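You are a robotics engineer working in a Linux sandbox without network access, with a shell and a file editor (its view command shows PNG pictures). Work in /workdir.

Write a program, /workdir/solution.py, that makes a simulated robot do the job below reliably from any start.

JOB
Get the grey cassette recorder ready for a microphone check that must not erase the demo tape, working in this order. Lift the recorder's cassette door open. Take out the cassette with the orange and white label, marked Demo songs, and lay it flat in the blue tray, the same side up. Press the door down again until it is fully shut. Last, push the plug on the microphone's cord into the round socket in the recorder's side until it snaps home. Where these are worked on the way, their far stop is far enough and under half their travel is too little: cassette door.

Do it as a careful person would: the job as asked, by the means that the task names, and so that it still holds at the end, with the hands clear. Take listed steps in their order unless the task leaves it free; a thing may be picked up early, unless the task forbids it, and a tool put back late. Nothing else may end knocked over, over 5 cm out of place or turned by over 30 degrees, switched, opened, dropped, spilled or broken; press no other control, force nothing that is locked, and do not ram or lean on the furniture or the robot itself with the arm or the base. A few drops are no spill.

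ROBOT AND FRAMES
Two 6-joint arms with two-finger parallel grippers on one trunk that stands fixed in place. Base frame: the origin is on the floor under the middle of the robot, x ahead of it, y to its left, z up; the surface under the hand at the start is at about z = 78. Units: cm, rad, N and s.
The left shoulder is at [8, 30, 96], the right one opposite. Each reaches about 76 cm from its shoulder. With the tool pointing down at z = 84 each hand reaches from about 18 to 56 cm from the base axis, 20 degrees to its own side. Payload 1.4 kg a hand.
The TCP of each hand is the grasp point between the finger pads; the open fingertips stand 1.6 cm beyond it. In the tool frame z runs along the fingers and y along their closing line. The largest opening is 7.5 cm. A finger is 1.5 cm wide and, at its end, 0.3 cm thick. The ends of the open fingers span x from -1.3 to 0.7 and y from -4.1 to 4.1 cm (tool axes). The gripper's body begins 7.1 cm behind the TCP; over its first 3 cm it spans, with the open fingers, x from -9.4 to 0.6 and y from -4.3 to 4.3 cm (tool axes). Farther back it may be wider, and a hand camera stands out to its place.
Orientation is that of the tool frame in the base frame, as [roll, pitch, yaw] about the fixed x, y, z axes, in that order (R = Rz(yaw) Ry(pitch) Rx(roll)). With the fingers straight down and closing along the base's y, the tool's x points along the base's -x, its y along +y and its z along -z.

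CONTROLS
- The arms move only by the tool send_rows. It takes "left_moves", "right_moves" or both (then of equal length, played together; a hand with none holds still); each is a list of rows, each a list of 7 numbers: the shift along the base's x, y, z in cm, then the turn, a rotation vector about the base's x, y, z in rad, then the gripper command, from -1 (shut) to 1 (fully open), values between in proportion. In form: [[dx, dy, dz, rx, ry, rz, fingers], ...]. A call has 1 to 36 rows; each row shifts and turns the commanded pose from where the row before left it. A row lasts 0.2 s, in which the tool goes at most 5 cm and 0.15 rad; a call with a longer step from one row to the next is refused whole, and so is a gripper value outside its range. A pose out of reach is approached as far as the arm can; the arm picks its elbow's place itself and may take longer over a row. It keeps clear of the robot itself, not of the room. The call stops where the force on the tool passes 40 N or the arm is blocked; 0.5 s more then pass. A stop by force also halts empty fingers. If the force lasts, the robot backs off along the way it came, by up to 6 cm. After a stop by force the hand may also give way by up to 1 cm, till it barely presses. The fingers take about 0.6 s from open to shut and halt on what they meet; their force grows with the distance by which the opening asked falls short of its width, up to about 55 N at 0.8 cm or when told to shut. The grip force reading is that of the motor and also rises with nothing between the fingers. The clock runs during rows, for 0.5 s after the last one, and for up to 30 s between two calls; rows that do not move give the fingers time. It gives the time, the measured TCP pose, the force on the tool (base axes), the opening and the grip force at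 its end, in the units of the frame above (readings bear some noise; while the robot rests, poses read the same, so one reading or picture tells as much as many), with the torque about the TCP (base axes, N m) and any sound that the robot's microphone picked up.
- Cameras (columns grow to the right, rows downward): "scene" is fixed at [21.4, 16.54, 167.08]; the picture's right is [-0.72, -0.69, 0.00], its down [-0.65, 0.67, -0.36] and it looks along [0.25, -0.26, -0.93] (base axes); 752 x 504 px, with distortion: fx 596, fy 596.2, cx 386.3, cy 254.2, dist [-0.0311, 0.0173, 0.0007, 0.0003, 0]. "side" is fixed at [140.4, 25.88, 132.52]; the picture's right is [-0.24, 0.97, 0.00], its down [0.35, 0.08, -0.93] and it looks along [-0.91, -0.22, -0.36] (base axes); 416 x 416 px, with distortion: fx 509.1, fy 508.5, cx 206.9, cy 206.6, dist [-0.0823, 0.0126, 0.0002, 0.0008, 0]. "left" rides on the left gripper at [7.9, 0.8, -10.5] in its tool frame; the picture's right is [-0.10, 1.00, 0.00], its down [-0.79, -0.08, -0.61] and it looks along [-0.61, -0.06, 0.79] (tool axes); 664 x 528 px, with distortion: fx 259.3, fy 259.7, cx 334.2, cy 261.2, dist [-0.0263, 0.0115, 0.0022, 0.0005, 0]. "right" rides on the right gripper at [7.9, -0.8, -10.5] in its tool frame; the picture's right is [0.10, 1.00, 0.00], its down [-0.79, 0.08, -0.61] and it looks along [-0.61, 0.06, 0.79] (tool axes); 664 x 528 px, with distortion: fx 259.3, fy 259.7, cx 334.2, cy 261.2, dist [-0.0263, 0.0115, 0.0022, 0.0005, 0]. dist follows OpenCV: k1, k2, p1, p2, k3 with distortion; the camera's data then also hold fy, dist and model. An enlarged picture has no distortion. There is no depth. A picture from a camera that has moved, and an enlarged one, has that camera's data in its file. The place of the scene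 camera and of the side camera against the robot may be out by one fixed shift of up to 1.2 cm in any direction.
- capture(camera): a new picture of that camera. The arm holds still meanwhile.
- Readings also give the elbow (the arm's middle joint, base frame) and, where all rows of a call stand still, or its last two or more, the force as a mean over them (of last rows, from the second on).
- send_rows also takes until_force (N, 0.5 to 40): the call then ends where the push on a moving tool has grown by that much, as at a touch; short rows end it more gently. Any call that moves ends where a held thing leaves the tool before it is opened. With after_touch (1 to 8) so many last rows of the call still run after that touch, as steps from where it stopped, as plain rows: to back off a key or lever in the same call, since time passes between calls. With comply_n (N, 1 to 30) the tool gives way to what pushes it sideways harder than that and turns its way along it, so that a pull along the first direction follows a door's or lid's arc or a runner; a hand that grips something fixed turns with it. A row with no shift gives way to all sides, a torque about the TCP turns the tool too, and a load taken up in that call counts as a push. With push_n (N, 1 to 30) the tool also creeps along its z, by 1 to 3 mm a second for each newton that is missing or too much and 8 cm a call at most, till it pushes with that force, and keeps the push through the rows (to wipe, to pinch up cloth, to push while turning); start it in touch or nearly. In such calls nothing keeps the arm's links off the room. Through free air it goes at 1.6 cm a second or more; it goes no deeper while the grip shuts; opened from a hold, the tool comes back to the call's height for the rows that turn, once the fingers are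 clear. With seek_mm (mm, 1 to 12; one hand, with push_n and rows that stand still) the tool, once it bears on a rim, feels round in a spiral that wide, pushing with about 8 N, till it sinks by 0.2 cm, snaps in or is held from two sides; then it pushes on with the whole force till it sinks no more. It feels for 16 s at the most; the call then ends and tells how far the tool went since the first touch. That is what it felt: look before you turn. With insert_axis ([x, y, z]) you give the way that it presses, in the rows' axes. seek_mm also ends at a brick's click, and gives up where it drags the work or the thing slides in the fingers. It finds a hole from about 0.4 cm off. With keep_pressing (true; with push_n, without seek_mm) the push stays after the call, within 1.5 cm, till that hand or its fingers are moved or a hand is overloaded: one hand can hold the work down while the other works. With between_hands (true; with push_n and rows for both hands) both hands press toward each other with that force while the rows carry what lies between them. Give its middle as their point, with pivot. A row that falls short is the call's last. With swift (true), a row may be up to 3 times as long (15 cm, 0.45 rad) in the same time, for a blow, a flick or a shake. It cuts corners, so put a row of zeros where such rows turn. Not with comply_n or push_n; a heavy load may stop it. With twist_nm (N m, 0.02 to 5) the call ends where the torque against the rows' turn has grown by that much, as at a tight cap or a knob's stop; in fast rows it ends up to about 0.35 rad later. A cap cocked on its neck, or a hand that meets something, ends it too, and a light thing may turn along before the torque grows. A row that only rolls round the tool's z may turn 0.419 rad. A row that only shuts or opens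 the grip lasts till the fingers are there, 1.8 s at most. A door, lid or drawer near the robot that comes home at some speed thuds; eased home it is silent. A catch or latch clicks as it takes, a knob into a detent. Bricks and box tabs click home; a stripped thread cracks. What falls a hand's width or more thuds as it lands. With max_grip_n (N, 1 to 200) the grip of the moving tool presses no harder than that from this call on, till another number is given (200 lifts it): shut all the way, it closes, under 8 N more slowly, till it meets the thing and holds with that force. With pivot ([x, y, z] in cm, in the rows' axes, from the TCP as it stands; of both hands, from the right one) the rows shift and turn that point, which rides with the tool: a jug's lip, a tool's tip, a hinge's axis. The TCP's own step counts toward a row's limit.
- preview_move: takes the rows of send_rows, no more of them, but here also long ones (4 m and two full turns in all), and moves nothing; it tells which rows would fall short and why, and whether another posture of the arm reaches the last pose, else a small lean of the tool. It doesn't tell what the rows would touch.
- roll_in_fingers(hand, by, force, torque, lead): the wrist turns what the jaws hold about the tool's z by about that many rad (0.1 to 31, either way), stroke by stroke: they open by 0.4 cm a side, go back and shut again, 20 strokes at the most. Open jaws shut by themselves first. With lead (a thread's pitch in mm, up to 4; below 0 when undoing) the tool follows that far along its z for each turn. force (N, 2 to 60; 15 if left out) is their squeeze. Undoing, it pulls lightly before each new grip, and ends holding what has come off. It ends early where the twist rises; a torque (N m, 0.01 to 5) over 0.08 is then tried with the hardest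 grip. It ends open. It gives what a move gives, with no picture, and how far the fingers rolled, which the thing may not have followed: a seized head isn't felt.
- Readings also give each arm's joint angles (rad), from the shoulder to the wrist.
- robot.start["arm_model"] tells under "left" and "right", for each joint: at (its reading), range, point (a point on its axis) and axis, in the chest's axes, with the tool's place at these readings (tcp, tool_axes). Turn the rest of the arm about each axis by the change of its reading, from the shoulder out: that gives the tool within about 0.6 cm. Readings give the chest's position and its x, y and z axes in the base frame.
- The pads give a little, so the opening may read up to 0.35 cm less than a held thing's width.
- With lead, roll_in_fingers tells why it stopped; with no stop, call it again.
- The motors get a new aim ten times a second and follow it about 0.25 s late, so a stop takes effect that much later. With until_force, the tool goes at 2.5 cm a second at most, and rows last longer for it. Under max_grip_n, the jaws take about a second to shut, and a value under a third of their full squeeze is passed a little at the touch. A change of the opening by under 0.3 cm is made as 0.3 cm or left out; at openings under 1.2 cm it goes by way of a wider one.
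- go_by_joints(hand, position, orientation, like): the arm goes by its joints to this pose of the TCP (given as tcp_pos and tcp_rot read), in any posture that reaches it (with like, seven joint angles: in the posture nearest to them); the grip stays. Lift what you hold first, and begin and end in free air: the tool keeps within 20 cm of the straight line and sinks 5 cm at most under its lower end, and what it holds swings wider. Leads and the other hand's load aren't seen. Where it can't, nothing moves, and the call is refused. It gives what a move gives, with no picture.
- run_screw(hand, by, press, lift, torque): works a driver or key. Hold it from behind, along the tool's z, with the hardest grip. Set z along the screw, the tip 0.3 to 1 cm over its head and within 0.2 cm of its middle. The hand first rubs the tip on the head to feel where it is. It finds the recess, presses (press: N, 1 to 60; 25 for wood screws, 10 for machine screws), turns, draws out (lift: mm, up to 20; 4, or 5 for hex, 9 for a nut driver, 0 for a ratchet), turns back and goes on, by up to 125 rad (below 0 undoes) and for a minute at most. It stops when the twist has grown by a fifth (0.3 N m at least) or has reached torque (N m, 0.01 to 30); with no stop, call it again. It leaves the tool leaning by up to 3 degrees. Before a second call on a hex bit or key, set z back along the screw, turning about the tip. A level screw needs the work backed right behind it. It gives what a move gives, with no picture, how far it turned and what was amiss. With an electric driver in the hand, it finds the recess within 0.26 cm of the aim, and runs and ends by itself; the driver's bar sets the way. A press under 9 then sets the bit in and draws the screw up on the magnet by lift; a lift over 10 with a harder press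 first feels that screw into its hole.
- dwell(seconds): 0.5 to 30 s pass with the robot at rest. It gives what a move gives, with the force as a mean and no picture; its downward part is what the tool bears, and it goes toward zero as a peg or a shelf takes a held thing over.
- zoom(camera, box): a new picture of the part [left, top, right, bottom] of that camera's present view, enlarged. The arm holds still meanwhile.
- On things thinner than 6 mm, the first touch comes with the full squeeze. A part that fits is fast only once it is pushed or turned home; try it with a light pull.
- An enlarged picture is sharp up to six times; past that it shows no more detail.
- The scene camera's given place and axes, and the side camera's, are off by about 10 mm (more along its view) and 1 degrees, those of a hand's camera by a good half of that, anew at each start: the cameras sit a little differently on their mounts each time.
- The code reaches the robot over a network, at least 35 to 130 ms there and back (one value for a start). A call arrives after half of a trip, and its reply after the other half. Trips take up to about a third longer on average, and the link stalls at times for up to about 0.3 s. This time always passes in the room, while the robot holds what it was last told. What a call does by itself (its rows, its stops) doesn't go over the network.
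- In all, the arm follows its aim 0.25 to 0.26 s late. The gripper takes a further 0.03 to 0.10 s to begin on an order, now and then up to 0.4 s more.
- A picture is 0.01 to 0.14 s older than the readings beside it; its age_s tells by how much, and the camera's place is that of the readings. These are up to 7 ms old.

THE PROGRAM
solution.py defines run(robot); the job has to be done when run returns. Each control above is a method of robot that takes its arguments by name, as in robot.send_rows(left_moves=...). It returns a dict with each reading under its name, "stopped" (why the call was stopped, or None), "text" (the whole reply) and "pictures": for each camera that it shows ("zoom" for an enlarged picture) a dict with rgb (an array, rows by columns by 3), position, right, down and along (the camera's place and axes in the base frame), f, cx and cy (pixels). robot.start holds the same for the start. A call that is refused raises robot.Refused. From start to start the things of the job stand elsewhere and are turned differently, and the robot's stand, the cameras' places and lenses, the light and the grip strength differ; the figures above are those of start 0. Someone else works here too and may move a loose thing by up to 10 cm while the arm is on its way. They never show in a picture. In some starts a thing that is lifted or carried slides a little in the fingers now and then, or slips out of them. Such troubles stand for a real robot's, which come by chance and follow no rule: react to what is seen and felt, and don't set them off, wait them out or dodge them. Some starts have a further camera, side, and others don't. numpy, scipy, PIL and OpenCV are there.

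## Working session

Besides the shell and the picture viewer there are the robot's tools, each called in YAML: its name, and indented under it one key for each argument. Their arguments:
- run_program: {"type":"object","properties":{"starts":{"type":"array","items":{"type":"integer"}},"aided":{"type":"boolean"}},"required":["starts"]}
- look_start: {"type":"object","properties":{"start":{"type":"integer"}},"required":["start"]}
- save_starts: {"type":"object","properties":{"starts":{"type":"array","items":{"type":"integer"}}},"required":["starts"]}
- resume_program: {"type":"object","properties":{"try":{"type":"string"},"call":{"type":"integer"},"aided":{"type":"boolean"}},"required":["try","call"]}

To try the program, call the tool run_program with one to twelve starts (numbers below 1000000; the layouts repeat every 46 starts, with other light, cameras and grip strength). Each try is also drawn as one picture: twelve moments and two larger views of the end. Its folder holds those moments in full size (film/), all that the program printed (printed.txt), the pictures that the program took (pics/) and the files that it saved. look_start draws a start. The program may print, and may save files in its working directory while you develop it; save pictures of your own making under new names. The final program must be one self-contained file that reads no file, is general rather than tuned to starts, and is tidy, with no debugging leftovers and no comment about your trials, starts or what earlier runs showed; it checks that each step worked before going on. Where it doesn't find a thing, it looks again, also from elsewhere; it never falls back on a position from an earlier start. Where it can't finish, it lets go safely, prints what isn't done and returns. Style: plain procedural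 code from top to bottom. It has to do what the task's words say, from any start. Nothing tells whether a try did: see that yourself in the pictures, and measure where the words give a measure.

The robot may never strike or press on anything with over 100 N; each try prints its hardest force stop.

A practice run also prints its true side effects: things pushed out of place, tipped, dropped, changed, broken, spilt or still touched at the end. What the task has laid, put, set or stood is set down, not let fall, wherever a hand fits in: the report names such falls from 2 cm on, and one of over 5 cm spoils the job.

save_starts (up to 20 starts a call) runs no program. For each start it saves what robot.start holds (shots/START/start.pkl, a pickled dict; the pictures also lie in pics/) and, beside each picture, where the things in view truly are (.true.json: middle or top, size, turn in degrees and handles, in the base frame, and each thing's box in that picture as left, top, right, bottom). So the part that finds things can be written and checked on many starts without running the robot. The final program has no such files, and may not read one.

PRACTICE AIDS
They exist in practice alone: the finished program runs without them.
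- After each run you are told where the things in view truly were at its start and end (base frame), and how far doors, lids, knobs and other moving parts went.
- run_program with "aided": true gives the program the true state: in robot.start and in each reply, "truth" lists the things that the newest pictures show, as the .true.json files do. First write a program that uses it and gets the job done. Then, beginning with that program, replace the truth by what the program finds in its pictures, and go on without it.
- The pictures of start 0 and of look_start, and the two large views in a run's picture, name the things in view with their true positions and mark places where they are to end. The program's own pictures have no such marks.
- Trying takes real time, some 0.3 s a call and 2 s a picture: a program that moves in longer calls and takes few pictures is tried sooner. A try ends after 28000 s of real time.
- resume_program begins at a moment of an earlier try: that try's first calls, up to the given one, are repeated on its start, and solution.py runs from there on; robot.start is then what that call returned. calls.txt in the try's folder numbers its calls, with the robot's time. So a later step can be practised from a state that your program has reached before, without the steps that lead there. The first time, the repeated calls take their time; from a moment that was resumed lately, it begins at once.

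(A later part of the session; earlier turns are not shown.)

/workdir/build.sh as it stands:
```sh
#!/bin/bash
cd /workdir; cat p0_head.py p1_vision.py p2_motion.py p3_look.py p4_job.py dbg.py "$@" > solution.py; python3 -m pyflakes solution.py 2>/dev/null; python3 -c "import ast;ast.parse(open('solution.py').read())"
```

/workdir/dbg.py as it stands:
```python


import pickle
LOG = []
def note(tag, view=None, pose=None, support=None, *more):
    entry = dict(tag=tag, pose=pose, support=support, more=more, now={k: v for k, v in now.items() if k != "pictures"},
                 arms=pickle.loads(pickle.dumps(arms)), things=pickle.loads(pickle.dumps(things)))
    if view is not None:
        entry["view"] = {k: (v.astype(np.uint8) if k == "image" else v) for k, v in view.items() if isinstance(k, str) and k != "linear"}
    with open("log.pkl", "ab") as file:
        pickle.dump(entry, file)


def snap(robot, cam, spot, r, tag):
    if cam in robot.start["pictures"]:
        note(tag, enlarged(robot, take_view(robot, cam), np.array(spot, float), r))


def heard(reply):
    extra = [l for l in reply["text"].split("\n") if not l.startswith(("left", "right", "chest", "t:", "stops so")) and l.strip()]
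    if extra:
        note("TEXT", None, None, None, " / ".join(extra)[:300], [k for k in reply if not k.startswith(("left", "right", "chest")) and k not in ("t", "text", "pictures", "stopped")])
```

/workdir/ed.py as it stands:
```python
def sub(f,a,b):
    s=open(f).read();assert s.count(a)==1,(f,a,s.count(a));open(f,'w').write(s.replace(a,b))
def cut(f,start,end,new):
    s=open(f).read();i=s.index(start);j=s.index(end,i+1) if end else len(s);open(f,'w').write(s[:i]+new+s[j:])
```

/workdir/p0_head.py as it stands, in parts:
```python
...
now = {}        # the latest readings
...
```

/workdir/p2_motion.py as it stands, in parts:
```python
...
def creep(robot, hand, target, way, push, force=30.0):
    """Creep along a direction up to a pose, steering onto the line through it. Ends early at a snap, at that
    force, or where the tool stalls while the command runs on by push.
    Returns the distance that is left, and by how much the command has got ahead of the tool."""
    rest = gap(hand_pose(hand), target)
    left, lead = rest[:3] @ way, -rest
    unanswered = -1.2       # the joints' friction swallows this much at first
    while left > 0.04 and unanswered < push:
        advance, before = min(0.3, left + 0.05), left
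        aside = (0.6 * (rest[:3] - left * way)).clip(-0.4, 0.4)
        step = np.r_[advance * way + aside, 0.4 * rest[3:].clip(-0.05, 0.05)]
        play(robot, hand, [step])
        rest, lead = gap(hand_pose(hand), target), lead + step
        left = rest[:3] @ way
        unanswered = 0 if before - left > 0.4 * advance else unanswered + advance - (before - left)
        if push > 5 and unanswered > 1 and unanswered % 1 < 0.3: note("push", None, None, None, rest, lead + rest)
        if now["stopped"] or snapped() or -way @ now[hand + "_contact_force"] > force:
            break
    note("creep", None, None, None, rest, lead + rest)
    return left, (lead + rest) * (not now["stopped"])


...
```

```bash
cd /workdir; python3 lg.py 020_start5 41:70 | cut -c1-200; cat lg.py | head -70; python3 lg.py 020_start5 23 26 33 43 >/dev/null
```

```text
41 t148.1 STEP open the door    
42 t159.0 look right [63.78 10.53 77.91] y0.7 0.60 [ 0.03 -0.2   0.05] [ 0.2 -0.1 -0.1]  
43 t166.1 look right [63.94 10.16 78.05] y0.3 0.60 [-0.04  0.21 -0.03] [-0.2  0.1  0.2]  
44 t176.6 creep  [0.03 0.03 0.17] [ 0. -0.  0.] [-0.17 -0.18 -1.54] [-0.5  1.5  0. ]  
45 t183.4 creep  [-0.02  0.1   0.22] [ 0.4 -0.9 -0.3] [0.86 0.33 1.26] [ 1.  -2.7 -0.5]  
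46 t197.6 sweep  [0.05 0.07 0.22] [ 0.  -0.1  0. ]  
47 t198.9 sweep  [-0.3   0.23 -0.29] [-0.2  0.8 -0.2]  
48 t201.4 sweep  [ 0.09 -0.05  0.28] [ 0.4 -0.5 -0.1]  
49 t202.3 sweep  [ 0.01  0.07 -0.2 ] [-0.  -0.2 -0.3]  
50 t203.3 sweep  [ 0.14  0.01 -0.4 ] [-0.3  0.7 -0.3]  
51 t204.3 sweep  [ 0.03 -0.02 -0.45] [-0.2  0.  -0.2]  
52 t205.2 sweep  [-0.15 -0.   -0.47] [-0.2  0.5  0.2]  
53 t206.2 sweep  [-0.08  0.01 -0.03] [-0.4  0.2  0.1]  
54 t208.9 look right [63.72 10.57 77.93] y0.9 0.63 [ 0.21 -0.24  0.11] [ 0.3  0.4 -0.3]  
55 t214.0 angle  0.99 98 [24 27 30 32 33 50 32 31 30 27 26 36 80]  
56 t214.0 door right [63.89  7.54 86.76] y0.6  
57 t214.0 door scene [63.89  7.54 86.76] y0.6  
58 t214.0 STEP lay the cassette in the tray    
59 t214.0 tray scene [ 53.21 -15.78  77.56] y-78.3 0.86  
60 t214.0 in tray  [-19.39  -0.03  -0.32] [   1.1   -1.3 -105.1]  
61 t214.0 plan  right 25.00  
62 t219.6 look right [63.66  9.96 77.88] y-0.6 0.73 [ 0.34 -0.01  0.05] [ 0.  -0.2  1.2]  
63 t219.6 cassette right [49.2   3.21 78.5 ] y176.3 0.81  
64 t225.7 cassette near right [49.29  3.13 78.57] y176.1 0.76 [-0.09  0.08 -0.07] [-0.1 -0.3  0.2]  
65 t233.1 creep  [-0.03 -0.02 -1.3 ] [-0.2  0.3  0. ] [-0.24 -0.32 -1.65] [-0.8  1.1  0. ]  
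66 t241.6 recorder scene [63.87 10.35 77.97] y0.6 0.70  
67 t241.6 STEP lay the cassette in the tray    
68 t241.6 cassette scene [49.03  3.23 78.4 ] y176.2 0.89  
69 t241.6 in tray  [-19.48  -0.25  -0.4 ] [   1.2   -0.1 -105.5]  
from dev import *
def entries(run):
    f=open(sorted(glob.glob(f'runs/{run}*/**/log.pkl',recursive=True))[0],'rb');L=[]
    while True:
        try: e=pickle.load(f)
        except EOFError: return L
        if 'view' in e: e['view']['image']=e['view']['image'].astype(np.float32)
        L.append(e)
def fm(x):
    if isinstance(x,np.ndarray) and x.shape==(6,): return f'{x[:3]} {np.degrees(x[3:]).round(1)}'
    if isinstance(x,np.ndarray) and x.shape==(4,4): return f'{x[:3,3]} y{np.degrees(yaw_of(x)):.1f}'
    if isinstance(x,(float,np.floating)): return f'{x:.2f}'
    return str(x)
def line(i,e):
    n=e['now'];h=e.get('view',{}).get('camera','')
    fs=' '.join(f"{k[0]}:{n[k+'_width']:.2f}{n[k+'_contact_force']}" for k in('left','right') if '-f' in sys.argv)
    return f"{i} t{n['t']} {e['tag']} {h} "+' '.join(fm(x) for x in (e['pose'],e['support'],*e['more']) if x is not None)+f" {fs} {n.get('stopped') or ''}"
def picture(i,e):
    v=e['view'];t=e['tag'].split()[0];P=e['pose'];it=[]
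    M={'cassette':CASSETTE,'tray':TRAY,'plug':plug_outline,'look':RECORDER+DOOR,'recorder':RECORDER+DOOR,'door':DOOR,'socket':socket_outline,'pin':plug_outline}
    if P is not None and '-n' not in sys.argv:
        if t in M: it=[(M[t],P,(0,255,0))]
        if t=='fingers': it=[(lambda *_:finger_outline(e['now'][v['camera']+'_width']),P,(0,255,0))]
    if '-n' in sys.argv: v['free'][:]=1
    return draw(v,it,text=f"{i} {e['tag']}")
if __name__=='__main__':
    L=entries(sys.argv[1]);a=[x for x in sys.argv[2:] if x[0]!='-']
    if not a or ':' in a[0]:
        lo,hi=[int(x) if x else None for x in (a[0] if a else ':').split(':')]
        for i,e in list(enumerate(L))[lo:hi]: print(line(i,e))
    else: grid([picture(int(i),L[int(i)]) for i in a],2,'v/d.png')
```

View /workdir/v/d.png

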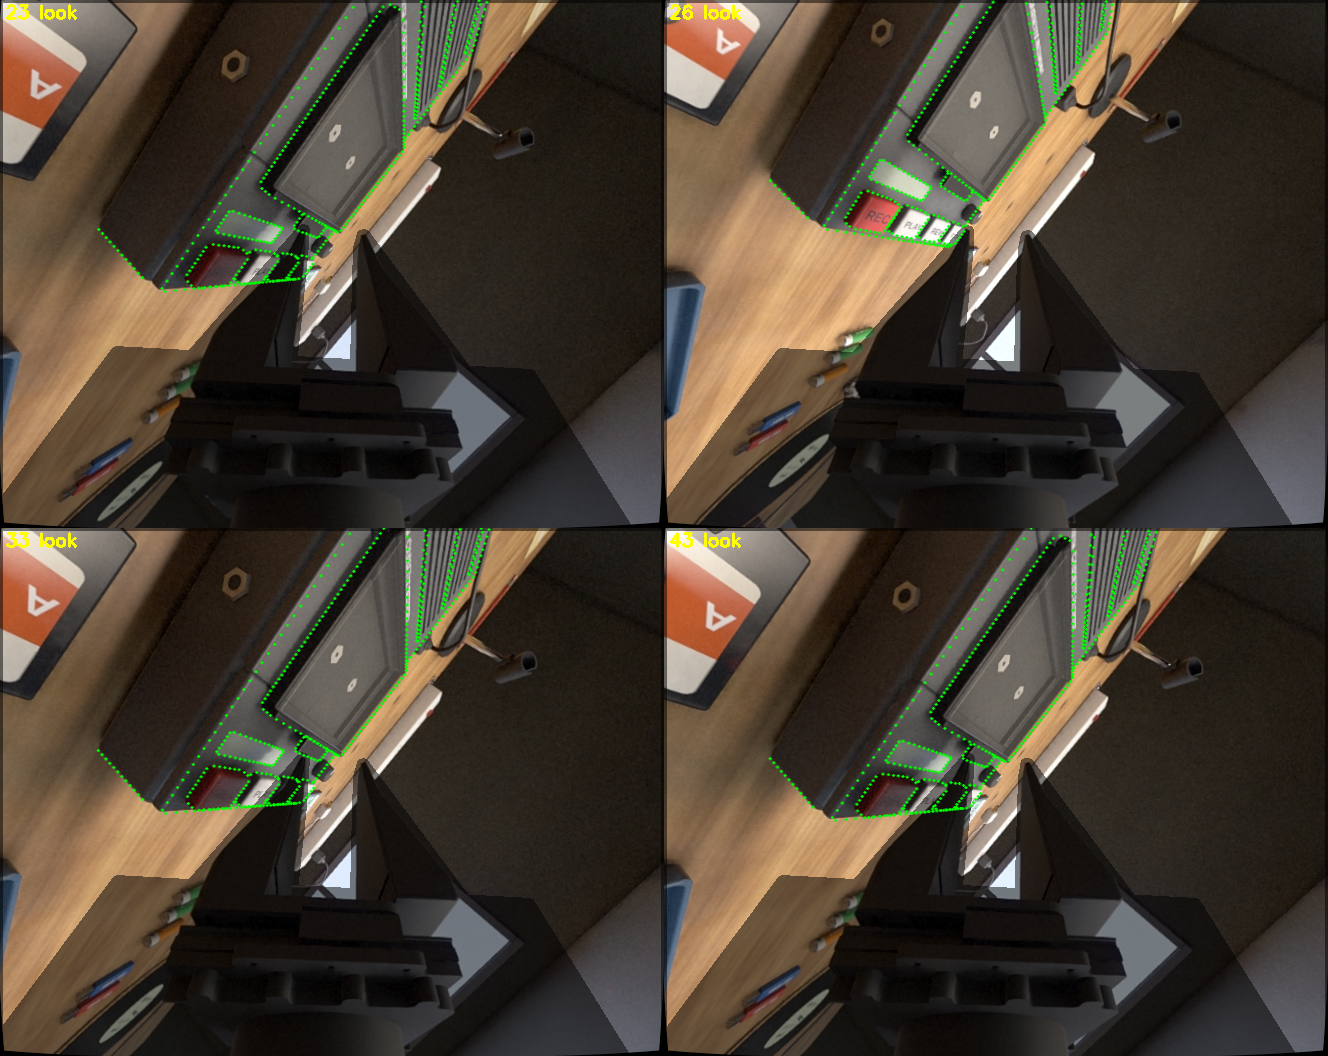

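```bash
cd /workdir; cat mkres.py; ls runs/020_start5; sed -n 1,5p runs/020_start5/calls.txt; cat sm.py
```

```text
# python3 mkres.py RUN idx "code": driver that restores my state at log entry idx; prints the call number
from lg import *
import base64,os
e=entries(sys.argv[1])[int(sys.argv[2])]
st=base64.b64encode(pickle.dumps((e['arms'],e['things']))).decode()
body=sys.argv[3].replace(';;','\n    ')
open('er.py','w').write(f'''

def run(robot):
    import base64
    now.update(robot.start);a,t=pickle.loads(base64.b64decode("{st}"));arms.update(a);[x.setdefault('placed',True) for x in arms.values()];things.update(t)
    {body}
''')
os.system('./build.sh er.py')
d=sorted(glob.glob(f'runs/{sys.argv[1]}*'))[0]
c=[l.split() for l in open(d+'/calls.txt') if l[0].isdigit() and 'send_rows' in l]
print(d,[x[0] for x in c if abs(float(x[1])-e['now']['t'])<.11])
calls.txt
film
film.png
log.pkl
pics
printed.txt
solution.py
1 0.8 s send_rows
2 0.8 s capture
3 0.9 s zoom
4 2.3 s send_rows
5 2.4 s capture
from lg import *
import os
for d in sorted(glob.glob(f'runs/{sys.argv[1]}*')):
    L=entries(os.path.basename(d)+'/..'*0) if False else None
    f=open(d+'/log.pkl','rb');L=[]
    while True:
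        try: L.append(pickle.load(f))
        except EOFError: break
    o=[];low={}
    for i,e in enumerate(L):
        t=e['tag'];m=e['more']
        if t.startswith('STEP'): o.append(f'|{i}:'+t.split()[1])
        elif t=='MISS': o.append(f'{i}:MISS{m[0][0]}{norm(m[1][:3]):.1f}')
        elif t=='TEXT':
            s=e['now'].get('heard') or m[0][:60]
            o.append(f'{i}:{s}'+(str(np.round(e['now']['left_contact_force']).astype(int)) if s=='snap' else ''))
        elif t=='angle': o.append(f'door{m[0]}')
        elif t=='plan': o.append(f'{m[0]}{m[1] and round(m[1])}')
        elif t=='pressing': o.append(f"press{e['now']['right_contact_force'][2]:.0f}N")
        elif t=='in tray' and norm(m[0][:3])<3: o.append('tray'+str(m[0][:3].round(1)))
        elif t=='cassette held' and (norm(m[0][:3])>.3 or norm(m[0][3:])>.05): o.append(f'{i}:SLID{fm(m[0])}')
        elif t.upper()==t or t.startswith('!'): o.append(f'{i}:{t}')
        if e['support'] is not None and t!='angle':
            k=t+('@s' if e.get('view',{}).get('camera')=='scene' else '')
            low[k]=min(low.get(k,(9,0)),(round(float(e['support']),2),i))
    print(os.path.basename(d),' '.join(o),open(d+'/printed.txt').read().strip()[-200:])
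    if '-s' in sys.argv: print('    ',' '.join(f'{k}={v[0]}({v[1]})' for k,v in low.items()))
```

```bash
cd /workdir; python3 mkres.py 020_start5 25 "R=things['recorder'];;print(inv(R)@hand_pose('right'));;snap(robot,'right',apply(R,(-2,-7.5,5.4)),2.5,'r');;snap(robot,'scene',apply(R,(-2,-8,5.4)),3,'s');;snap(robot,'side',apply(R,(-2,-8,5.4)),3,'side');;arms['left']['out']=True;;travel(robot,'left',R@tool_pose((-1,1,11),radians(-50),radians(50)));;look(robot,'left');;snap(robot,'left',apply(R,(-2,-8,5.4)),3,'l')"
```

```text
runs/020_start5 ['94']
```

resume_program:
  try: "020_start5"
  call: 94

```text
start 5: the program ran to its end; ended at 106 s after 4 calls; force stops 0; side effects: recorder lid is still touched; picture: runs/021_start5/film.png
truly, at the start (base frame, cm): cassette door middle [64.0, 7.6, 83.8], turned to -0.0 degrees (shut 0.0, open 100.0); cassette tape middle [61.9, 9.2, 84.5], turned -171.0 degrees; blue battery tray middle [53.0, -16.0, 78.7], turned -79.0 degrees; microphone plug middle [47.2, 10.1, 78.6], turned -100.0 degrees; recorder microphone socket middle [56.5, 7.0, 80.4], turned -90.0 degrees; microphone cord middle [45.6, 29.4, 79.0]; microphone middle [58.6, 52.8, 79.9], turned 145.0 degrees; recorder mains cord middle [70.9, 24.1, 81.5]; cassette recorder middle [64.0, 10.0, 80.5], turned 0.0 degrees; usb stick middle [70.6, -32.5, 78.4], turned 90.0 degrees; usb stick middle [70.6, -36.0, 78.4], turned 90.0 degrees; metronome catch middle [68.4, 48.4, 81.5], slid to 1.59 (shut 0.0, open 1.6); tempo weight middle [70.4, 46.7, 92.2], slid to 4.0 (shut 0.0, open 8.5); recorder record button middle [58.9, -0.6, 83.2], slid to -0.0 (shut 0.0, open 0.3); rechargeable battery middle [74.0, -27.0, 78.7], turned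 -180.0 degrees; rechargeable battery middle [74.0, -23.0, 78.7], turned -180.0 degrees
truly, at the end (base frame, cm): cassette door middle [64.0, 7.6, 83.8], turned to -0.0 degrees (shut 0.0, open 100.0); cassette tape middle [49.0, 2.9, 78.4], turned 176.0 degrees; blue battery tray middle [53.0, -16.0, 78.7], turned -79.0 degrees; microphone plug middle [47.2, 10.1, 78.6], turned -100.0 degrees; recorder microphone socket middle [56.5, 7.0, 80.4], turned -90.0 degrees; recorder play button middle [62.3, -0.6, 83.2], slid to -0.0 (shut 0.0, open 0.3); recorder record button middle [58.9, -0.6, 83.2], slid to -0.0 (shut 0.0, open 0.3); recorder rewind button middle [65.7, -0.6, 83.2], slid to -0.0 (shut 0.0, open 0.3); recorder volume knob middle [69.2, 2.0, 83.7], turned to 135.0 degrees (shut 0.0, open 270.0); recorder stop button middle [69.1, -0.6, 83.2], slid to -0.0 (shut 0.0, open 0.3); cassette recorder middle [64.0, 10.0, 80.5], turned 0.0 degrees; recorder mains cord middle [70.9, 24.1, 81.5]; recorder mains plug middle [80.0, 20.0, 79.4], turned -180.0 degrees; microphone cord middle [45.6, 29.4, 79.0]; rechargeable battery middle [74.0, -20.0, 78.7], turned -180.0 degrees; rechargeable battery middle [74.0, -23.0, 78.7], turned -180.0 degrees
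truly, parts that move: cassette door turns from 0 (shut) to 100 (open) degrees: -0 at the start, -0 to -0 on the way, -0 at the end; metronome catch slides from 0 (shut) to 16 (open) mm: 15.9 at the start, 15.9 to 15.9 on the way, 15.9 at the end; tempo weight slides from 0 (shut) to 85 (open) mm: 40 at the start, 40 to 40 on the way, 40 at the end; recorder record button slides from 0 (shut) to 3 (open) mm: -0 at the start, -0 to -0 on the way, -0 at the end; recorder play button slides from 0 (shut) to 3 (open) mm: -0 at the start, -0 to -0 on the way, -0 at the end; recorder rewind button slides from 0 (shut) to 3 (open) mm: -0 at the start, -0 to -0 on the way, -0 at the end; recorder volume knob turns from 0 (shut) to 270 (open) degrees: 135 at the start, 135 to 135 on the way, 135 at the end; recorder stop button slides from 0 (shut) to 3 (open) mm: -0 at the start, -0 to -0 on the way, -0 at the end
[[-0.60296763  0.33744806  0.72288232 -2.52077934]
 [ 0.75064464  0.54679372  0.37087633 -6.99489395]
 [-0.27011602  0.76625416 -0.58300249  7.64554049]
 [ 0.          0.          0.          1.        ]]
```

```bash
cd /workdir; python3 lg.py 021_start5 0:10 | cut -c1-150; python3 lg.py 021_start5 0 1 3 -n
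```

```text
0 t106.1 look left [64.29 11.05 78.59] y-0.3 0.58 [-0.21 -0.48 -0.58] [-1.2  1.   0.9]  Traceback (most recent call last):
  File "/workdir/lg.py", line 31, in <module>
    else: grid([picture(int(i),L[int(i)]) for i in a],2,'v/d.png')
                               ~^^^^^^^^
IndexError: list index out of range
```

View /workdir/v/d.png

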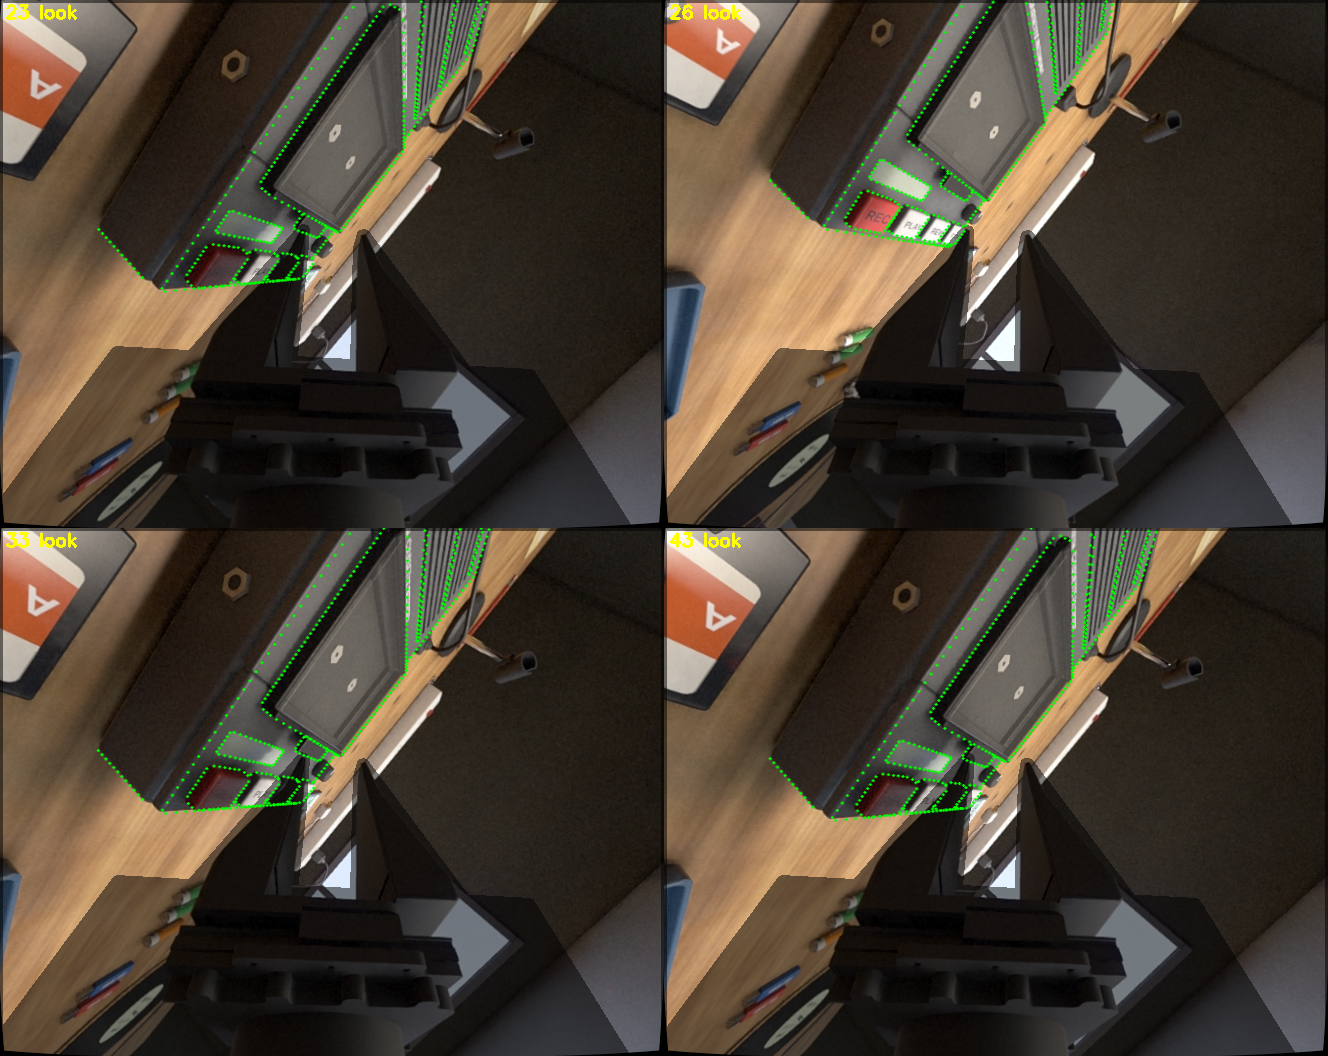

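```bash
cd /workdir; sed -i 's/    if cam in robot.start\["pictures"\]:/    if cam != "side":/' dbg.py; python3 mkres.py 020_start5 25 "R=things['recorder'];;snap(robot,'right',apply(R,(-2,-7.,5.4)),2.,'r');;snap(robot,'scene',apply(R,(-2,-8,5.4)),3,'s');;arms['left']['out']=True;;travel(robot,'left',R@tool_pose((-1,1,11),radians(-50),radians(50)));;look(robot,'left');;snap(robot,'left',apply(R,(-2,-7,5.4)),2,'l')"
```

```text
runs/020_start5 ['94']
```

resume_program:
  try: "020_start5"
  call: 94

```text
start 5: the program ran to its end; ended at 108 s after 10 calls; force stops 0; side effects: recorder lid is still touched; picture: runs/022_start5/film.png
truly, at the start (base frame, cm): cassette door middle [64.0, 7.6, 83.8], turned to -0.0 degrees (shut 0.0, open 100.0); cassette tape middle [61.9, 9.2, 84.5], turned -171.0 degrees; blue battery tray middle [53.0, -16.0, 78.7], turned -79.0 degrees; microphone plug middle [47.2, 10.1, 78.6], turned -100.0 degrees; recorder microphone socket middle [56.5, 7.0, 80.4], turned -90.0 degrees; microphone cord middle [45.6, 29.4, 79.0]; microphone middle [58.6, 52.8, 79.9], turned 145.0 degrees; recorder mains cord middle [70.9, 24.1, 81.5]; cassette recorder middle [64.0, 10.0, 80.5], turned 0.0 degrees; usb stick middle [70.6, -32.5, 78.4], turned 90.0 degrees; usb stick middle [70.6, -36.0, 78.4], turned 90.0 degrees; metronome catch middle [68.4, 48.4, 81.5], slid to 1.59 (shut 0.0, open 1.6); tempo weight middle [70.4, 46.7, 92.2], slid to 4.0 (shut 0.0, open 8.5); recorder record button middle [58.9, -0.6, 83.2], slid to -0.0 (shut 0.0, open 0.3); rechargeable battery middle [74.0, -27.0, 78.7], turned -180.0 degrees; rechargeable battery middle [74.0, -23.0, 78.7], turned -180.0 degrees
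truly, at the end (base frame, cm): cassette door middle [64.0, 7.6, 83.8], turned to -0.0 degrees (shut 0.0, open 100.0); cassette tape middle [49.0, 2.9, 78.4], turned 176.0 degrees; blue battery tray middle [53.0, -16.0, 78.7], turned -79.0 degrees; microphone plug middle [47.2, 10.1, 78.6], turned -100.0 degrees; recorder microphone socket middle [56.5, 7.0, 80.4], turned -90.0 degrees; recorder play button middle [62.3, -0.6, 83.2], slid to -0.0 (shut 0.0, open 0.3); recorder record button middle [58.9, -0.6, 83.2], slid to -0.0 (shut 0.0, open 0.3); recorder rewind button middle [65.7, -0.6, 83.2], slid to -0.0 (shut 0.0, open 0.3); recorder volume knob middle [69.2, 2.0, 83.7], turned to 135.0 degrees (shut 0.0, open 270.0); recorder stop button middle [69.1, -0.6, 83.2], slid to -0.0 (shut 0.0, open 0.3); cassette recorder middle [64.0, 10.0, 80.5], turned 0.0 degrees; recorder mains cord middle [70.9, 24.1, 81.5]; recorder mains plug middle [80.0, 20.0, 79.4], turned -180.0 degrees; microphone cord middle [45.6, 29.4, 79.0]; rechargeable battery middle [74.0, -20.0, 78.7], turned -180.0 degrees; rechargeable battery middle [74.0, -23.0, 78.7], turned -180.0 degrees
truly, parts that move: cassette door turns from 0 (shut) to 100 (open) degrees: -0 at the start, -0 to -0 on the way, -0 at the end; metronome catch slides from 0 (shut) to 16 (open) mm: 15.9 at the start, 15.9 to 15.9 on the way, 15.9 at the end; tempo weight slides from 0 (shut) to 85 (open) mm: 40 at the start, 40 to 40 on the way, 40 at the end; recorder record button slides from 0 (shut) to 3 (open) mm: -0 at the start, -0 to -0 on the way, -0 at the end; recorder play button slides from 0 (shut) to 3 (open) mm: -0 at the start, -0 to -0 on the way, -0 at the end; recorder rewind button slides from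 0 (shut) to 3 (open) mm: -0 at the start, -0 to -0 on the way, -0 at the end; recorder volume knob turns from 0 (shut) to 270 (open) degrees: 135 at the start, 135 to 135 on the way, 135 at the end; recorder stop button slides from 0 (shut) to 3 (open) mm: -0 at the start, -0 to -0 on the way, -0 at the end
```

```bash
cd /workdir; python3 lg.py 022_start5 0 1 3 -n
```

```text
(no output)
```

View /workdir/v/d.png

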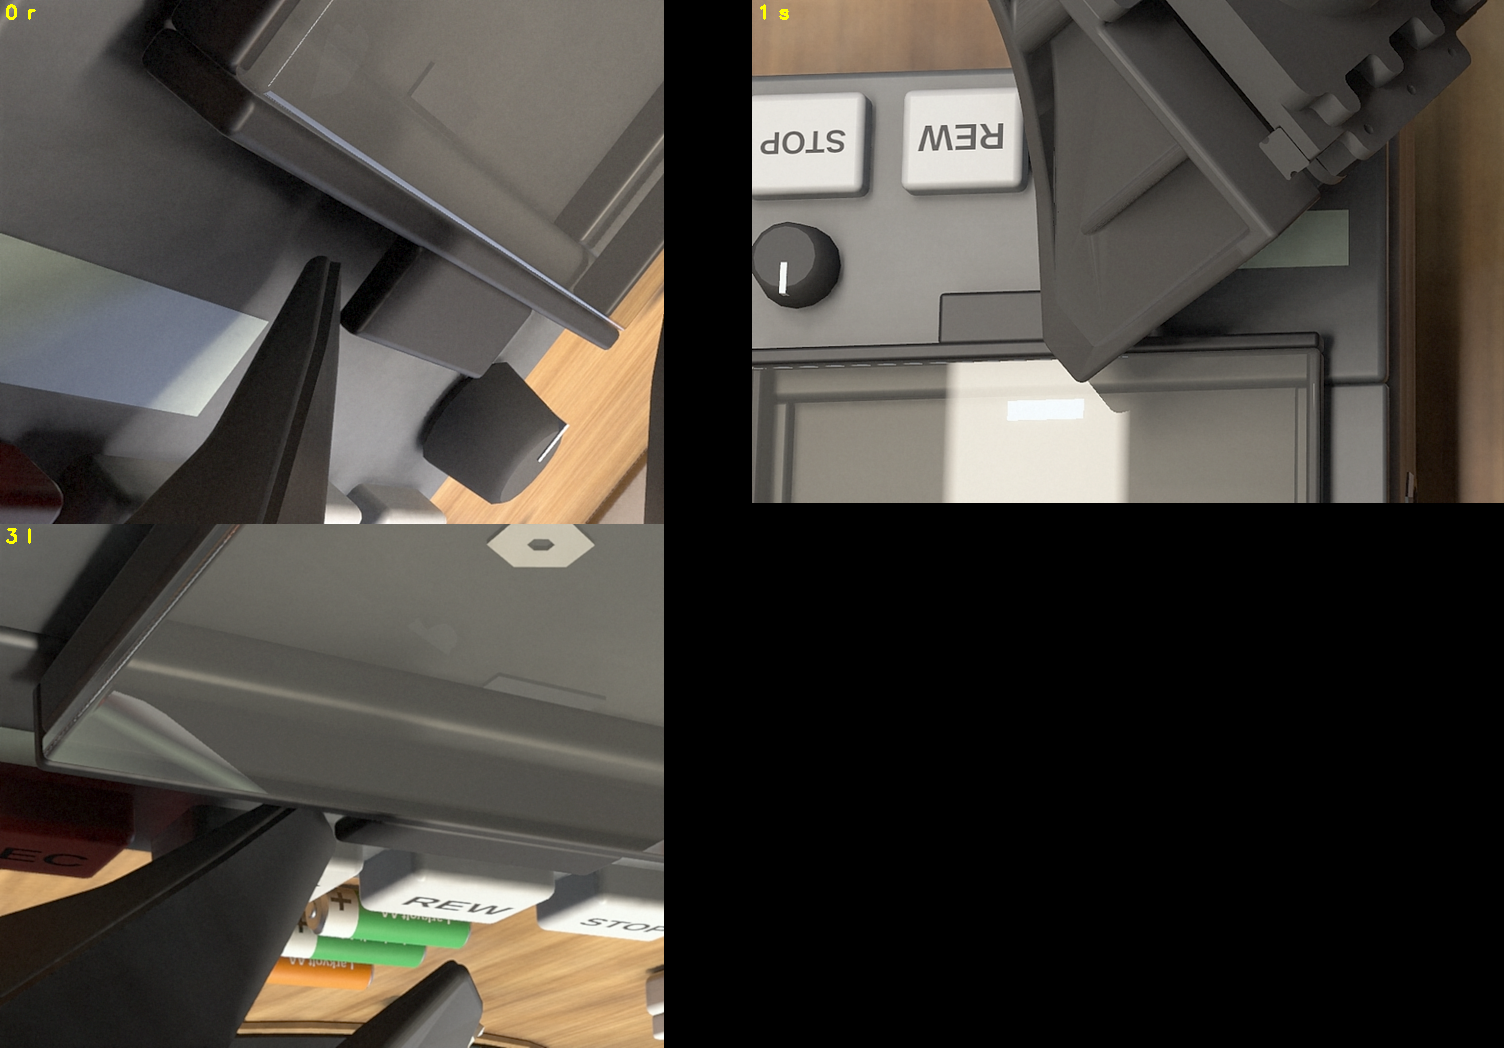

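```bash
cd /workdir; python3 mkres.py 020_start5 24 "R=things['recorder'];;P=np.add(TIP,(0,-1.5,0));;show=lambda t:print(t,apply(inv(R)@hand_pose('right'),P).round(2),now['right_contact_force']);;show('start');;b=lever_pose(0,(-3.0,-6.85,4.6),3.0);;print(creep(robot,'right',b,DOWN,1.0));;show('down');;snap(robot,'right',apply(R,(-2,-7.,5.4)),2.,'r')"
```

```text
runs/020_start5 ['88']
```

resume_program:
  try: "020_start5"
  call: 88

```text
start 5: the program ran to its end; ended at 101 s after 7 calls; force stops 0; side effects: recorder is still touched; picture: runs/023_start5/film.png
truly, at the start (base frame, cm): cassette door middle [64.0, 7.6, 83.8], turned to -0.0 degrees (shut 0.0, open 100.0); cassette tape middle [61.9, 9.2, 84.5], turned -171.0 degrees; blue battery tray middle [53.0, -16.0, 78.7], turned -79.0 degrees; microphone plug middle [47.2, 10.1, 78.6], turned -100.0 degrees; recorder microphone socket middle [56.5, 7.0, 80.4], turned -90.0 degrees; microphone cord middle [45.6, 29.4, 79.0]; microphone middle [58.6, 52.8, 79.9], turned 145.0 degrees; recorder mains cord middle [70.9, 24.1, 81.5]; cassette recorder middle [64.0, 10.0, 80.5], turned 0.0 degrees; usb stick middle [70.6, -32.5, 78.4], turned 90.0 degrees; usb stick middle [70.6, -36.0, 78.4], turned 90.0 degrees; metronome catch middle [68.4, 48.4, 81.5], slid to 1.59 (shut 0.0, open 1.6); tempo weight middle [70.4, 46.7, 92.2], slid to 4.0 (shut 0.0, open 8.5); recorder record button middle [58.9, -0.6, 83.2], slid to -0.0 (shut 0.0, open 0.3); rechargeable battery middle [74.0, -27.0, 78.7], turned -180.0 degrees; rechargeable battery middle [74.0, -23.0, 78.7], turned -180.0 degrees
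truly, at the end (base frame, cm): cassette door middle [64.0, 7.6, 83.8], turned to -0.0 degrees (shut 0.0, open 100.0); cassette tape middle [49.0, 2.9, 78.4], turned 176.0 degrees; blue battery tray middle [53.0, -16.0, 78.7], turned -79.0 degrees; microphone plug middle [47.2, 10.1, 78.6], turned -100.0 degrees; recorder microphone socket middle [56.5, 7.0, 80.4], turned -90.0 degrees; recorder play button middle [62.3, -0.6, 83.2], slid to -0.0 (shut 0.0, open 0.3); recorder record button middle [58.9, -0.6, 83.2], slid to -0.0 (shut 0.0, open 0.3); recorder rewind button middle [65.7, -0.6, 83.2], slid to -0.0 (shut 0.0, open 0.3); recorder volume knob middle [69.2, 2.0, 83.7], turned to 135.0 degrees (shut 0.0, open 270.0); cassette recorder middle [64.0, 10.0, 80.5], turned 0.0 degrees; recorder stop button middle [69.1, -0.6, 83.2], slid to -0.0 (shut 0.0, open 0.3); microphone cord middle [45.6, 29.4, 79.0]; recorder mains cord middle [70.9, 24.1, 81.5]; recorder mains plug middle [80.0, 20.0, 79.4], turned -180.0 degrees; rechargeable battery middle [74.0, -20.0, 78.7], turned -180.0 degrees; rechargeable battery middle [74.0, -23.0, 78.7], turned -180.0 degrees
truly, parts that move: cassette door turns from 0 (shut) to 100 (open) degrees: -0 at the start, -0 to -0 on the way, -0 at the end; metronome catch slides from 0 (shut) to 16 (open) mm: 15.9 at the start, 15.9 to 15.9 on the way, 15.9 at the end; tempo weight slides from 0 (shut) to 85 (open) mm: 40 at the start, 40 to 40 on the way, 40 at the end; recorder record button slides from 0 (shut) to 3 (open) mm: -0 at the start, -0 to -0 on the way, -0 at the end; recorder play button slides from 0 (shut) to 3 (open) mm: -0 at the start, -0 to -0 on the way, -0 at the end; recorder rewind button slides from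 0 (shut) to 3 (open) mm: -0 at the start, -0 to -0 on the way, -0 at the end; recorder volume knob turns from 0 (shut) to 270 (open) degrees: 135 at the start, 135 to 135 on the way, 135 at the end; recorder stop button slides from 0 (shut) to 3 (open) mm: -0 at the start, -0 to -0 on the way, -0 at the end
start [-3.12 -6.93  5.39] [-4.6, -1.0, 1.1]
(np.float64(0.45184414222708824), array([-0.47157256, -0.09792054, -1.16      , -0.01536358,  0.02308223,
        0.00136847]))
down [-2.71 -6.75  5.06] [-1.7, 0.1, 3.1]
```

```bash
cd /workdir; python3 mkres.py 020_start5 24 "R=things['recorder'];;P=np.add(TIP,(0,-1.5,0));;show=lambda t:print(t,apply(inv(R)@hand_pose('right'),P).round(2),now['right_contact_force']);;move(robot,'right',lever_pose(0,(-4.5,-6.85,6.4),3.0),0.3);;b=lever_pose(0,(-4.5,-6.85,4.8),3.0);;print(glide(robot,'right',b,DOWN,1.0));;show('down');;snap(robot,'right',apply(R,(-4.5,-8.5,5.4)),2.5,'r');;print(glide(robot,'right',frame((0,-2.5,0.05))@hand_pose('right'),np.array([0,-1.,0]),1.0));;show('back');;snap(robot,'right',apply(R,(-4.5,-8.5,5.4)),2.5,'r')"
```

```text
runs/020_start5 ['88']
```

resume_program:
  try: "020_start5"
  call: 88

```text
start 5: the program ran to its end; ended at 111 s after 22 calls; force stops 0; side effects: none; picture: runs/024_start5/film.png
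truly, at the start (base frame, cm): cassette door middle [64.0, 7.6, 83.8], turned to -0.0 degrees (shut 0.0, open 100.0); cassette tape middle [61.9, 9.2, 84.5], turned -171.0 degrees; blue battery tray middle [53.0, -16.0, 78.7], turned -79.0 degrees; microphone plug middle [47.2, 10.1, 78.6], turned -100.0 degrees; recorder microphone socket middle [56.5, 7.0, 80.4], turned -90.0 degrees; microphone cord middle [45.6, 29.4, 79.0]; microphone middle [58.6, 52.8, 79.9], turned 145.0 degrees; recorder mains cord middle [70.9, 24.1, 81.5]; cassette recorder middle [64.0, 10.0, 80.5], turned 0.0 degrees; usb stick middle [70.6, -32.5, 78.4], turned 90.0 degrees; usb stick middle [70.6, -36.0, 78.4], turned 90.0 degrees; metronome catch middle [68.4, 48.4, 81.5], slid to 1.59 (shut 0.0, open 1.6); tempo weight middle [70.4, 46.7, 92.2], slid to 4.0 (shut 0.0, open 8.5); recorder record button middle [58.9, -0.6, 83.2], slid to -0.0 (shut 0.0, open 0.3); rechargeable battery middle [74.0, -27.0, 78.7], turned -180.0 degrees; rechargeable battery middle [74.0, -23.0, 78.7], turned -180.0 degrees
truly, at the end (base frame, cm): cassette door middle [64.0, 7.6, 83.8], turned to -0.0 degrees (shut 0.0, open 100.0); cassette tape middle [49.0, 2.9, 78.4], turned 176.0 degrees; blue battery tray middle [53.0, -16.0, 78.7], turned -79.0 degrees; microphone plug middle [47.2, 10.1, 78.6], turned -100.0 degrees; recorder microphone socket middle [56.5, 7.0, 80.4], turned -90.0 degrees; recorder record button middle [58.9, -0.6, 83.2], slid to -0.0 (shut 0.0, open 0.3); recorder play button middle [62.3, -0.6, 83.2], slid to -0.0 (shut 0.0, open 0.3); recorder rewind button middle [65.7, -0.6, 83.2], slid to -0.0 (shut 0.0, open 0.3); recorder volume knob middle [69.2, 2.0, 83.7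], turned to 135.0 degrees (shut 0.0, open 270.0); recorder stop button middle [69.1, -0.6, 83.2], slid to -0.0 (shut 0.0, open 0.3); cassette recorder middle [64.0, 10.0, 80.5], turned 0.0 degrees; microphone cord middle [45.6, 29.4, 79.0]; rechargeable battery middle [74.0, -20.0, 78.7], turned -180.0 degrees; recorder mains cord middle [70.9, 24.1, 81.5]; rechargeable battery middle [74.0, -23.0, 78.7], turned -180.0 degrees; recorder mains plug middle [80.0, 20.0, 79.4], turned -180.0 degrees
truly, parts that move: cassette door turns from 0 (shut) to 100 (open) degrees: -0 at the start, -0 to -0 on the way, -0 at the end; metronome catch slides from 0 (shut) to 16 (open) mm: 15.9 at the start, 15.9 to 15.9 on the way, 15.9 at the end; tempo weight slides from 0 (shut) to 85 (open) mm: 40 at the start, 40 to 40 on the way, 40 at the end; recorder record button slides from 0 (shut) to 3 (open) mm: -0 at the start, -0 to -0 on the way, -0 at the end; recorder play button slides from 0 (shut) to 3 (open) mm: -0 at the start, -0 to -0 on the way, -0 at the end; recorder rewind button slides from 0 (shut) to 3 (open) mm: -0 at the start, -0 to -0 on the way, -0 at the end; recorder volume knob turns from 0 (shut) to 270 (open) degrees: 135 at the start, 135 to 135 on the way, 135 at the end; recorder stop button slides from 0 (shut) to 3 (open) mm: -0 at the start, -0 to -0 on the way, -0 at the end
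1.411844142227082
down [-4.55 -6.81  6.19] [3.6, 1.6, 0.1]
-0.030000000000000138
back [-4.64 -9.35  6.14] [4.2, 2.4, -1.8]
```

```bash
cd /workdir; python3 - <<'E'
from ed import *
sub('p2_motion.py','''        if push > 5 and unanswered > 1 and unanswered % 1 < 0.3: note("push", None, None, None, rest, lead + rest)
''','''        trace.append((advance, before - left, -way @ now[hand + "_contact_force"]))
''')
sub('p2_motion.py','''    note("creep", None, None, None, rest, lead + rest)
''','''    note("creep", None, None, None, rest, lead + rest, Trace(trace))
''')
sub('p2_motion.py','''    while left > 0.04 and unanswered < push:''','''    trace = []
    while left > 0.04 and unanswered < push:''')
open('dbg.py','a').write('''

def Trace(t):
    return {"trace": np.array(t), "by": __import__("inspect").stack()[2].function + "/" + __import__("inspect").stack()[3].function}
''')
sub('lg.py','''    return str(x)
''','''    if isinstance(x,dict) and 'trace' in x: return x['by']+(' '+' '.join(f'{m*100:.0f}/{f:.0f}' for a,m,f in x['trace']) if '-t' in sys.argv else '')
    return str(x)
''')
E
python3 mkres.py 020_start5 24 "R=things['recorder'];;P=np.add(TIP,(0,-1.5,0));;show=lambda t:print(t,apply(inv(R)@hand_pose('right'),P).round(2),now['right_contact_force']);;move(robot,'right',lever_pose(0,(-4.5,-6.85,7),3.0),0.3);;b=lever_pose(0,(-4.5,-6.85,5.4),3.0);;print(glide(robot,'right',b,DOWN,2.5));;show('down');;print(glide(robot,'right',raised(b,-0.6),DOWN,0.0));;show('down');;snap(robot,'right',apply(R,(-4.5,-8.5,5.4)),2.5,'r');;print(creep(robot,'right',frame((0,-2.5,0.05))@hand_pose('right'),np.array([0,-1.,0]),0.8));;show('back');;snap(robot,'right',apply(R,(-4.5,-8.5,5.4)),2.5,'r')"
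```

```text
runs/020_start5 ['88']
```

resume_program:
  try: "020_start5"
  call: 88

```text
start 5: the program ran to its end; ended at 123 s after 38 calls; force stops 0; side effects: tape rec is still touched; picture: runs/025_start5/film.png
truly, at the start (base frame, cm): cassette door middle [64.0, 7.6, 83.8], turned to -0.0 degrees (shut 0.0, open 100.0); cassette tape middle [61.9, 9.2, 84.5], turned -171.0 degrees; blue battery tray middle [53.0, -16.0, 78.7], turned -79.0 degrees; microphone plug middle [47.2, 10.1, 78.6], turned -100.0 degrees; recorder microphone socket middle [56.5, 7.0, 80.4], turned -90.0 degrees; microphone cord middle [45.6, 29.4, 79.0]; microphone middle [58.6, 52.8, 79.9], turned 145.0 degrees; recorder mains cord middle [70.9, 24.1, 81.5]; cassette recorder middle [64.0, 10.0, 80.5], turned 0.0 degrees; usb stick middle [70.6, -32.5, 78.4], turned 90.0 degrees; usb stick middle [70.6, -36.0, 78.4], turned 90.0 degrees; metronome catch middle [68.4, 48.4, 81.5], slid to 1.59 (shut 0.0, open 1.6); tempo weight middle [70.4, 46.7, 92.2], slid to 4.0 (shut 0.0, open 8.5); recorder record button middle [58.9, -0.6, 83.2], slid to -0.0 (shut 0.0, open 0.3); rechargeable battery middle [74.0, -27.0, 78.7], turned -180.0 degrees; rechargeable battery middle [74.0, -23.0, 78.7], turned -180.0 degrees
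truly, at the end (base frame, cm): cassette door middle [64.0, 7.6, 83.8], turned to -0.0 degrees (shut 0.0, open 100.0); cassette tape middle [49.0, 2.9, 78.4], turned 176.0 degrees; blue battery tray middle [53.0, -16.0, 78.7], turned -79.0 degrees; microphone plug middle [47.2, 10.1, 78.6], turned -100.0 degrees; recorder microphone socket middle [56.5, 7.0, 80.4], turned -90.0 degrees; recorder record button middle [58.9, -0.6, 83.2], slid to -0.0 (shut 0.0, open 0.3); recorder play button middle [62.3, -0.6, 83.2], slid to -0.0 (shut 0.0, open 0.3); recorder rewind button middle [65.7, -0.6, 83.2], slid to -0.0 (shut 0.0, open 0.3); recorder volume knob middle [69.2, 2.0, 83.7], turned to 135.0 degrees (shut 0.0, open 270.0); recorder stop button middle [69.1, -0.6, 83.2], slid to -0.0 (shut 0.0, open 0.3); cassette recorder middle [64.0, 10.0, 80.5], turned 0.0 degrees; microphone cord middle [45.6, 29.4, 79.0]; recorder mains cord middle [70.9, 24.1, 81.5]; rechargeable battery middle [74.0, -20.0, 78.7], turned -180.0 degrees; recorder mains plug middle [80.0, 20.0, 79.4], turned -180.0 degrees; rechargeable battery middle [74.0, -23.0, 78.7], turned -180.0 degrees
truly, parts that move: cassette door turns from 0 (shut) to 100 (open) degrees: -0 at the start, -0 to -0 on the way, -0 at the end; metronome catch slides from 0 (shut) to 16 (open) mm: 15.9 at the start, 15.9 to 15.9 on the way, 15.9 at the end; tempo weight slides from 0 (shut) to 85 (open) mm: 40 at the start, 40 to 40 on the way, 40 at the end; recorder record button slides from 0 (shut) to 3 (open) mm: -0 at the start, -0 to 0.1 on the way, -0 at the end; recorder play button slides from 0 (shut) to 3 (open) mm: -0 at the start, -0 to -0 on the way, -0 at the end; recorder rewind button slides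 from 0 (shut) to 3 (open) mm: -0 at the start, -0 to -0 on the way, -0 at the end; recorder volume knob turns from 0 (shut) to 270 (open) degrees: 135 at the start, 135 to 135 on the way, 135 at the end; recorder stop button slides from 0 (shut) to 3 (open) mm: -0 at the start, -0 to -0 on the way, -0 at the end
0.02184414222706721
down [-4.58 -6.89  5.42] [-5.7, -4.2, 1.4]
0.32184414222706437
down [-4.31 -6.75  5.12] [0.0, -0.4, 3.3]
(np.float64(0.16999999999999993), array([ 0.82      , -3.21      , -0.602     , -0.06599909,  0.0266114 ,
       -0.07463011]))
back [-4.45 -9.04  5.36] [5.4, 7.2, -2.7]
```

```bash
cd /workdir; python3 lg.py 025_start5 0:10 -t | cut -c1-250
```

```text
0 t106.5 creep  [ 0.06  0.04 -0.02] [ 0.1 -0.5  0.1] [ 0.31 -0.17 -1.13] [-0.6  0.3  0.2] glide/run 0/-0 23/-1 3/0 11/1 -1/1 -2/-1 45/2 37/1 41/1  
1 t108.8 creep  [-0.18 -0.09 -0.32] [-0.3  0.4 -0. ] [-0.35 -0.17 -0.6 ] [-0.6  0.8 -0.1] glide/run 8/1 3/0 19/3  
2 t108.8 r right   
3 t123.3 creep  [ 0.13 -0.17 -0.18] [-0.7  0.3 -0.8] [ 0.82 -3.21 -0.6 ] [-3.8  1.5 -4.3] run/<module> 14/2 3/3 10/3 19/2 19/3 21/3 40/5 20/3 13/3 8/4 12/6 5/4 5/7 11/2 22/5 5/9 4/6 2/5 0/7  
4 t123.3 r right   
```

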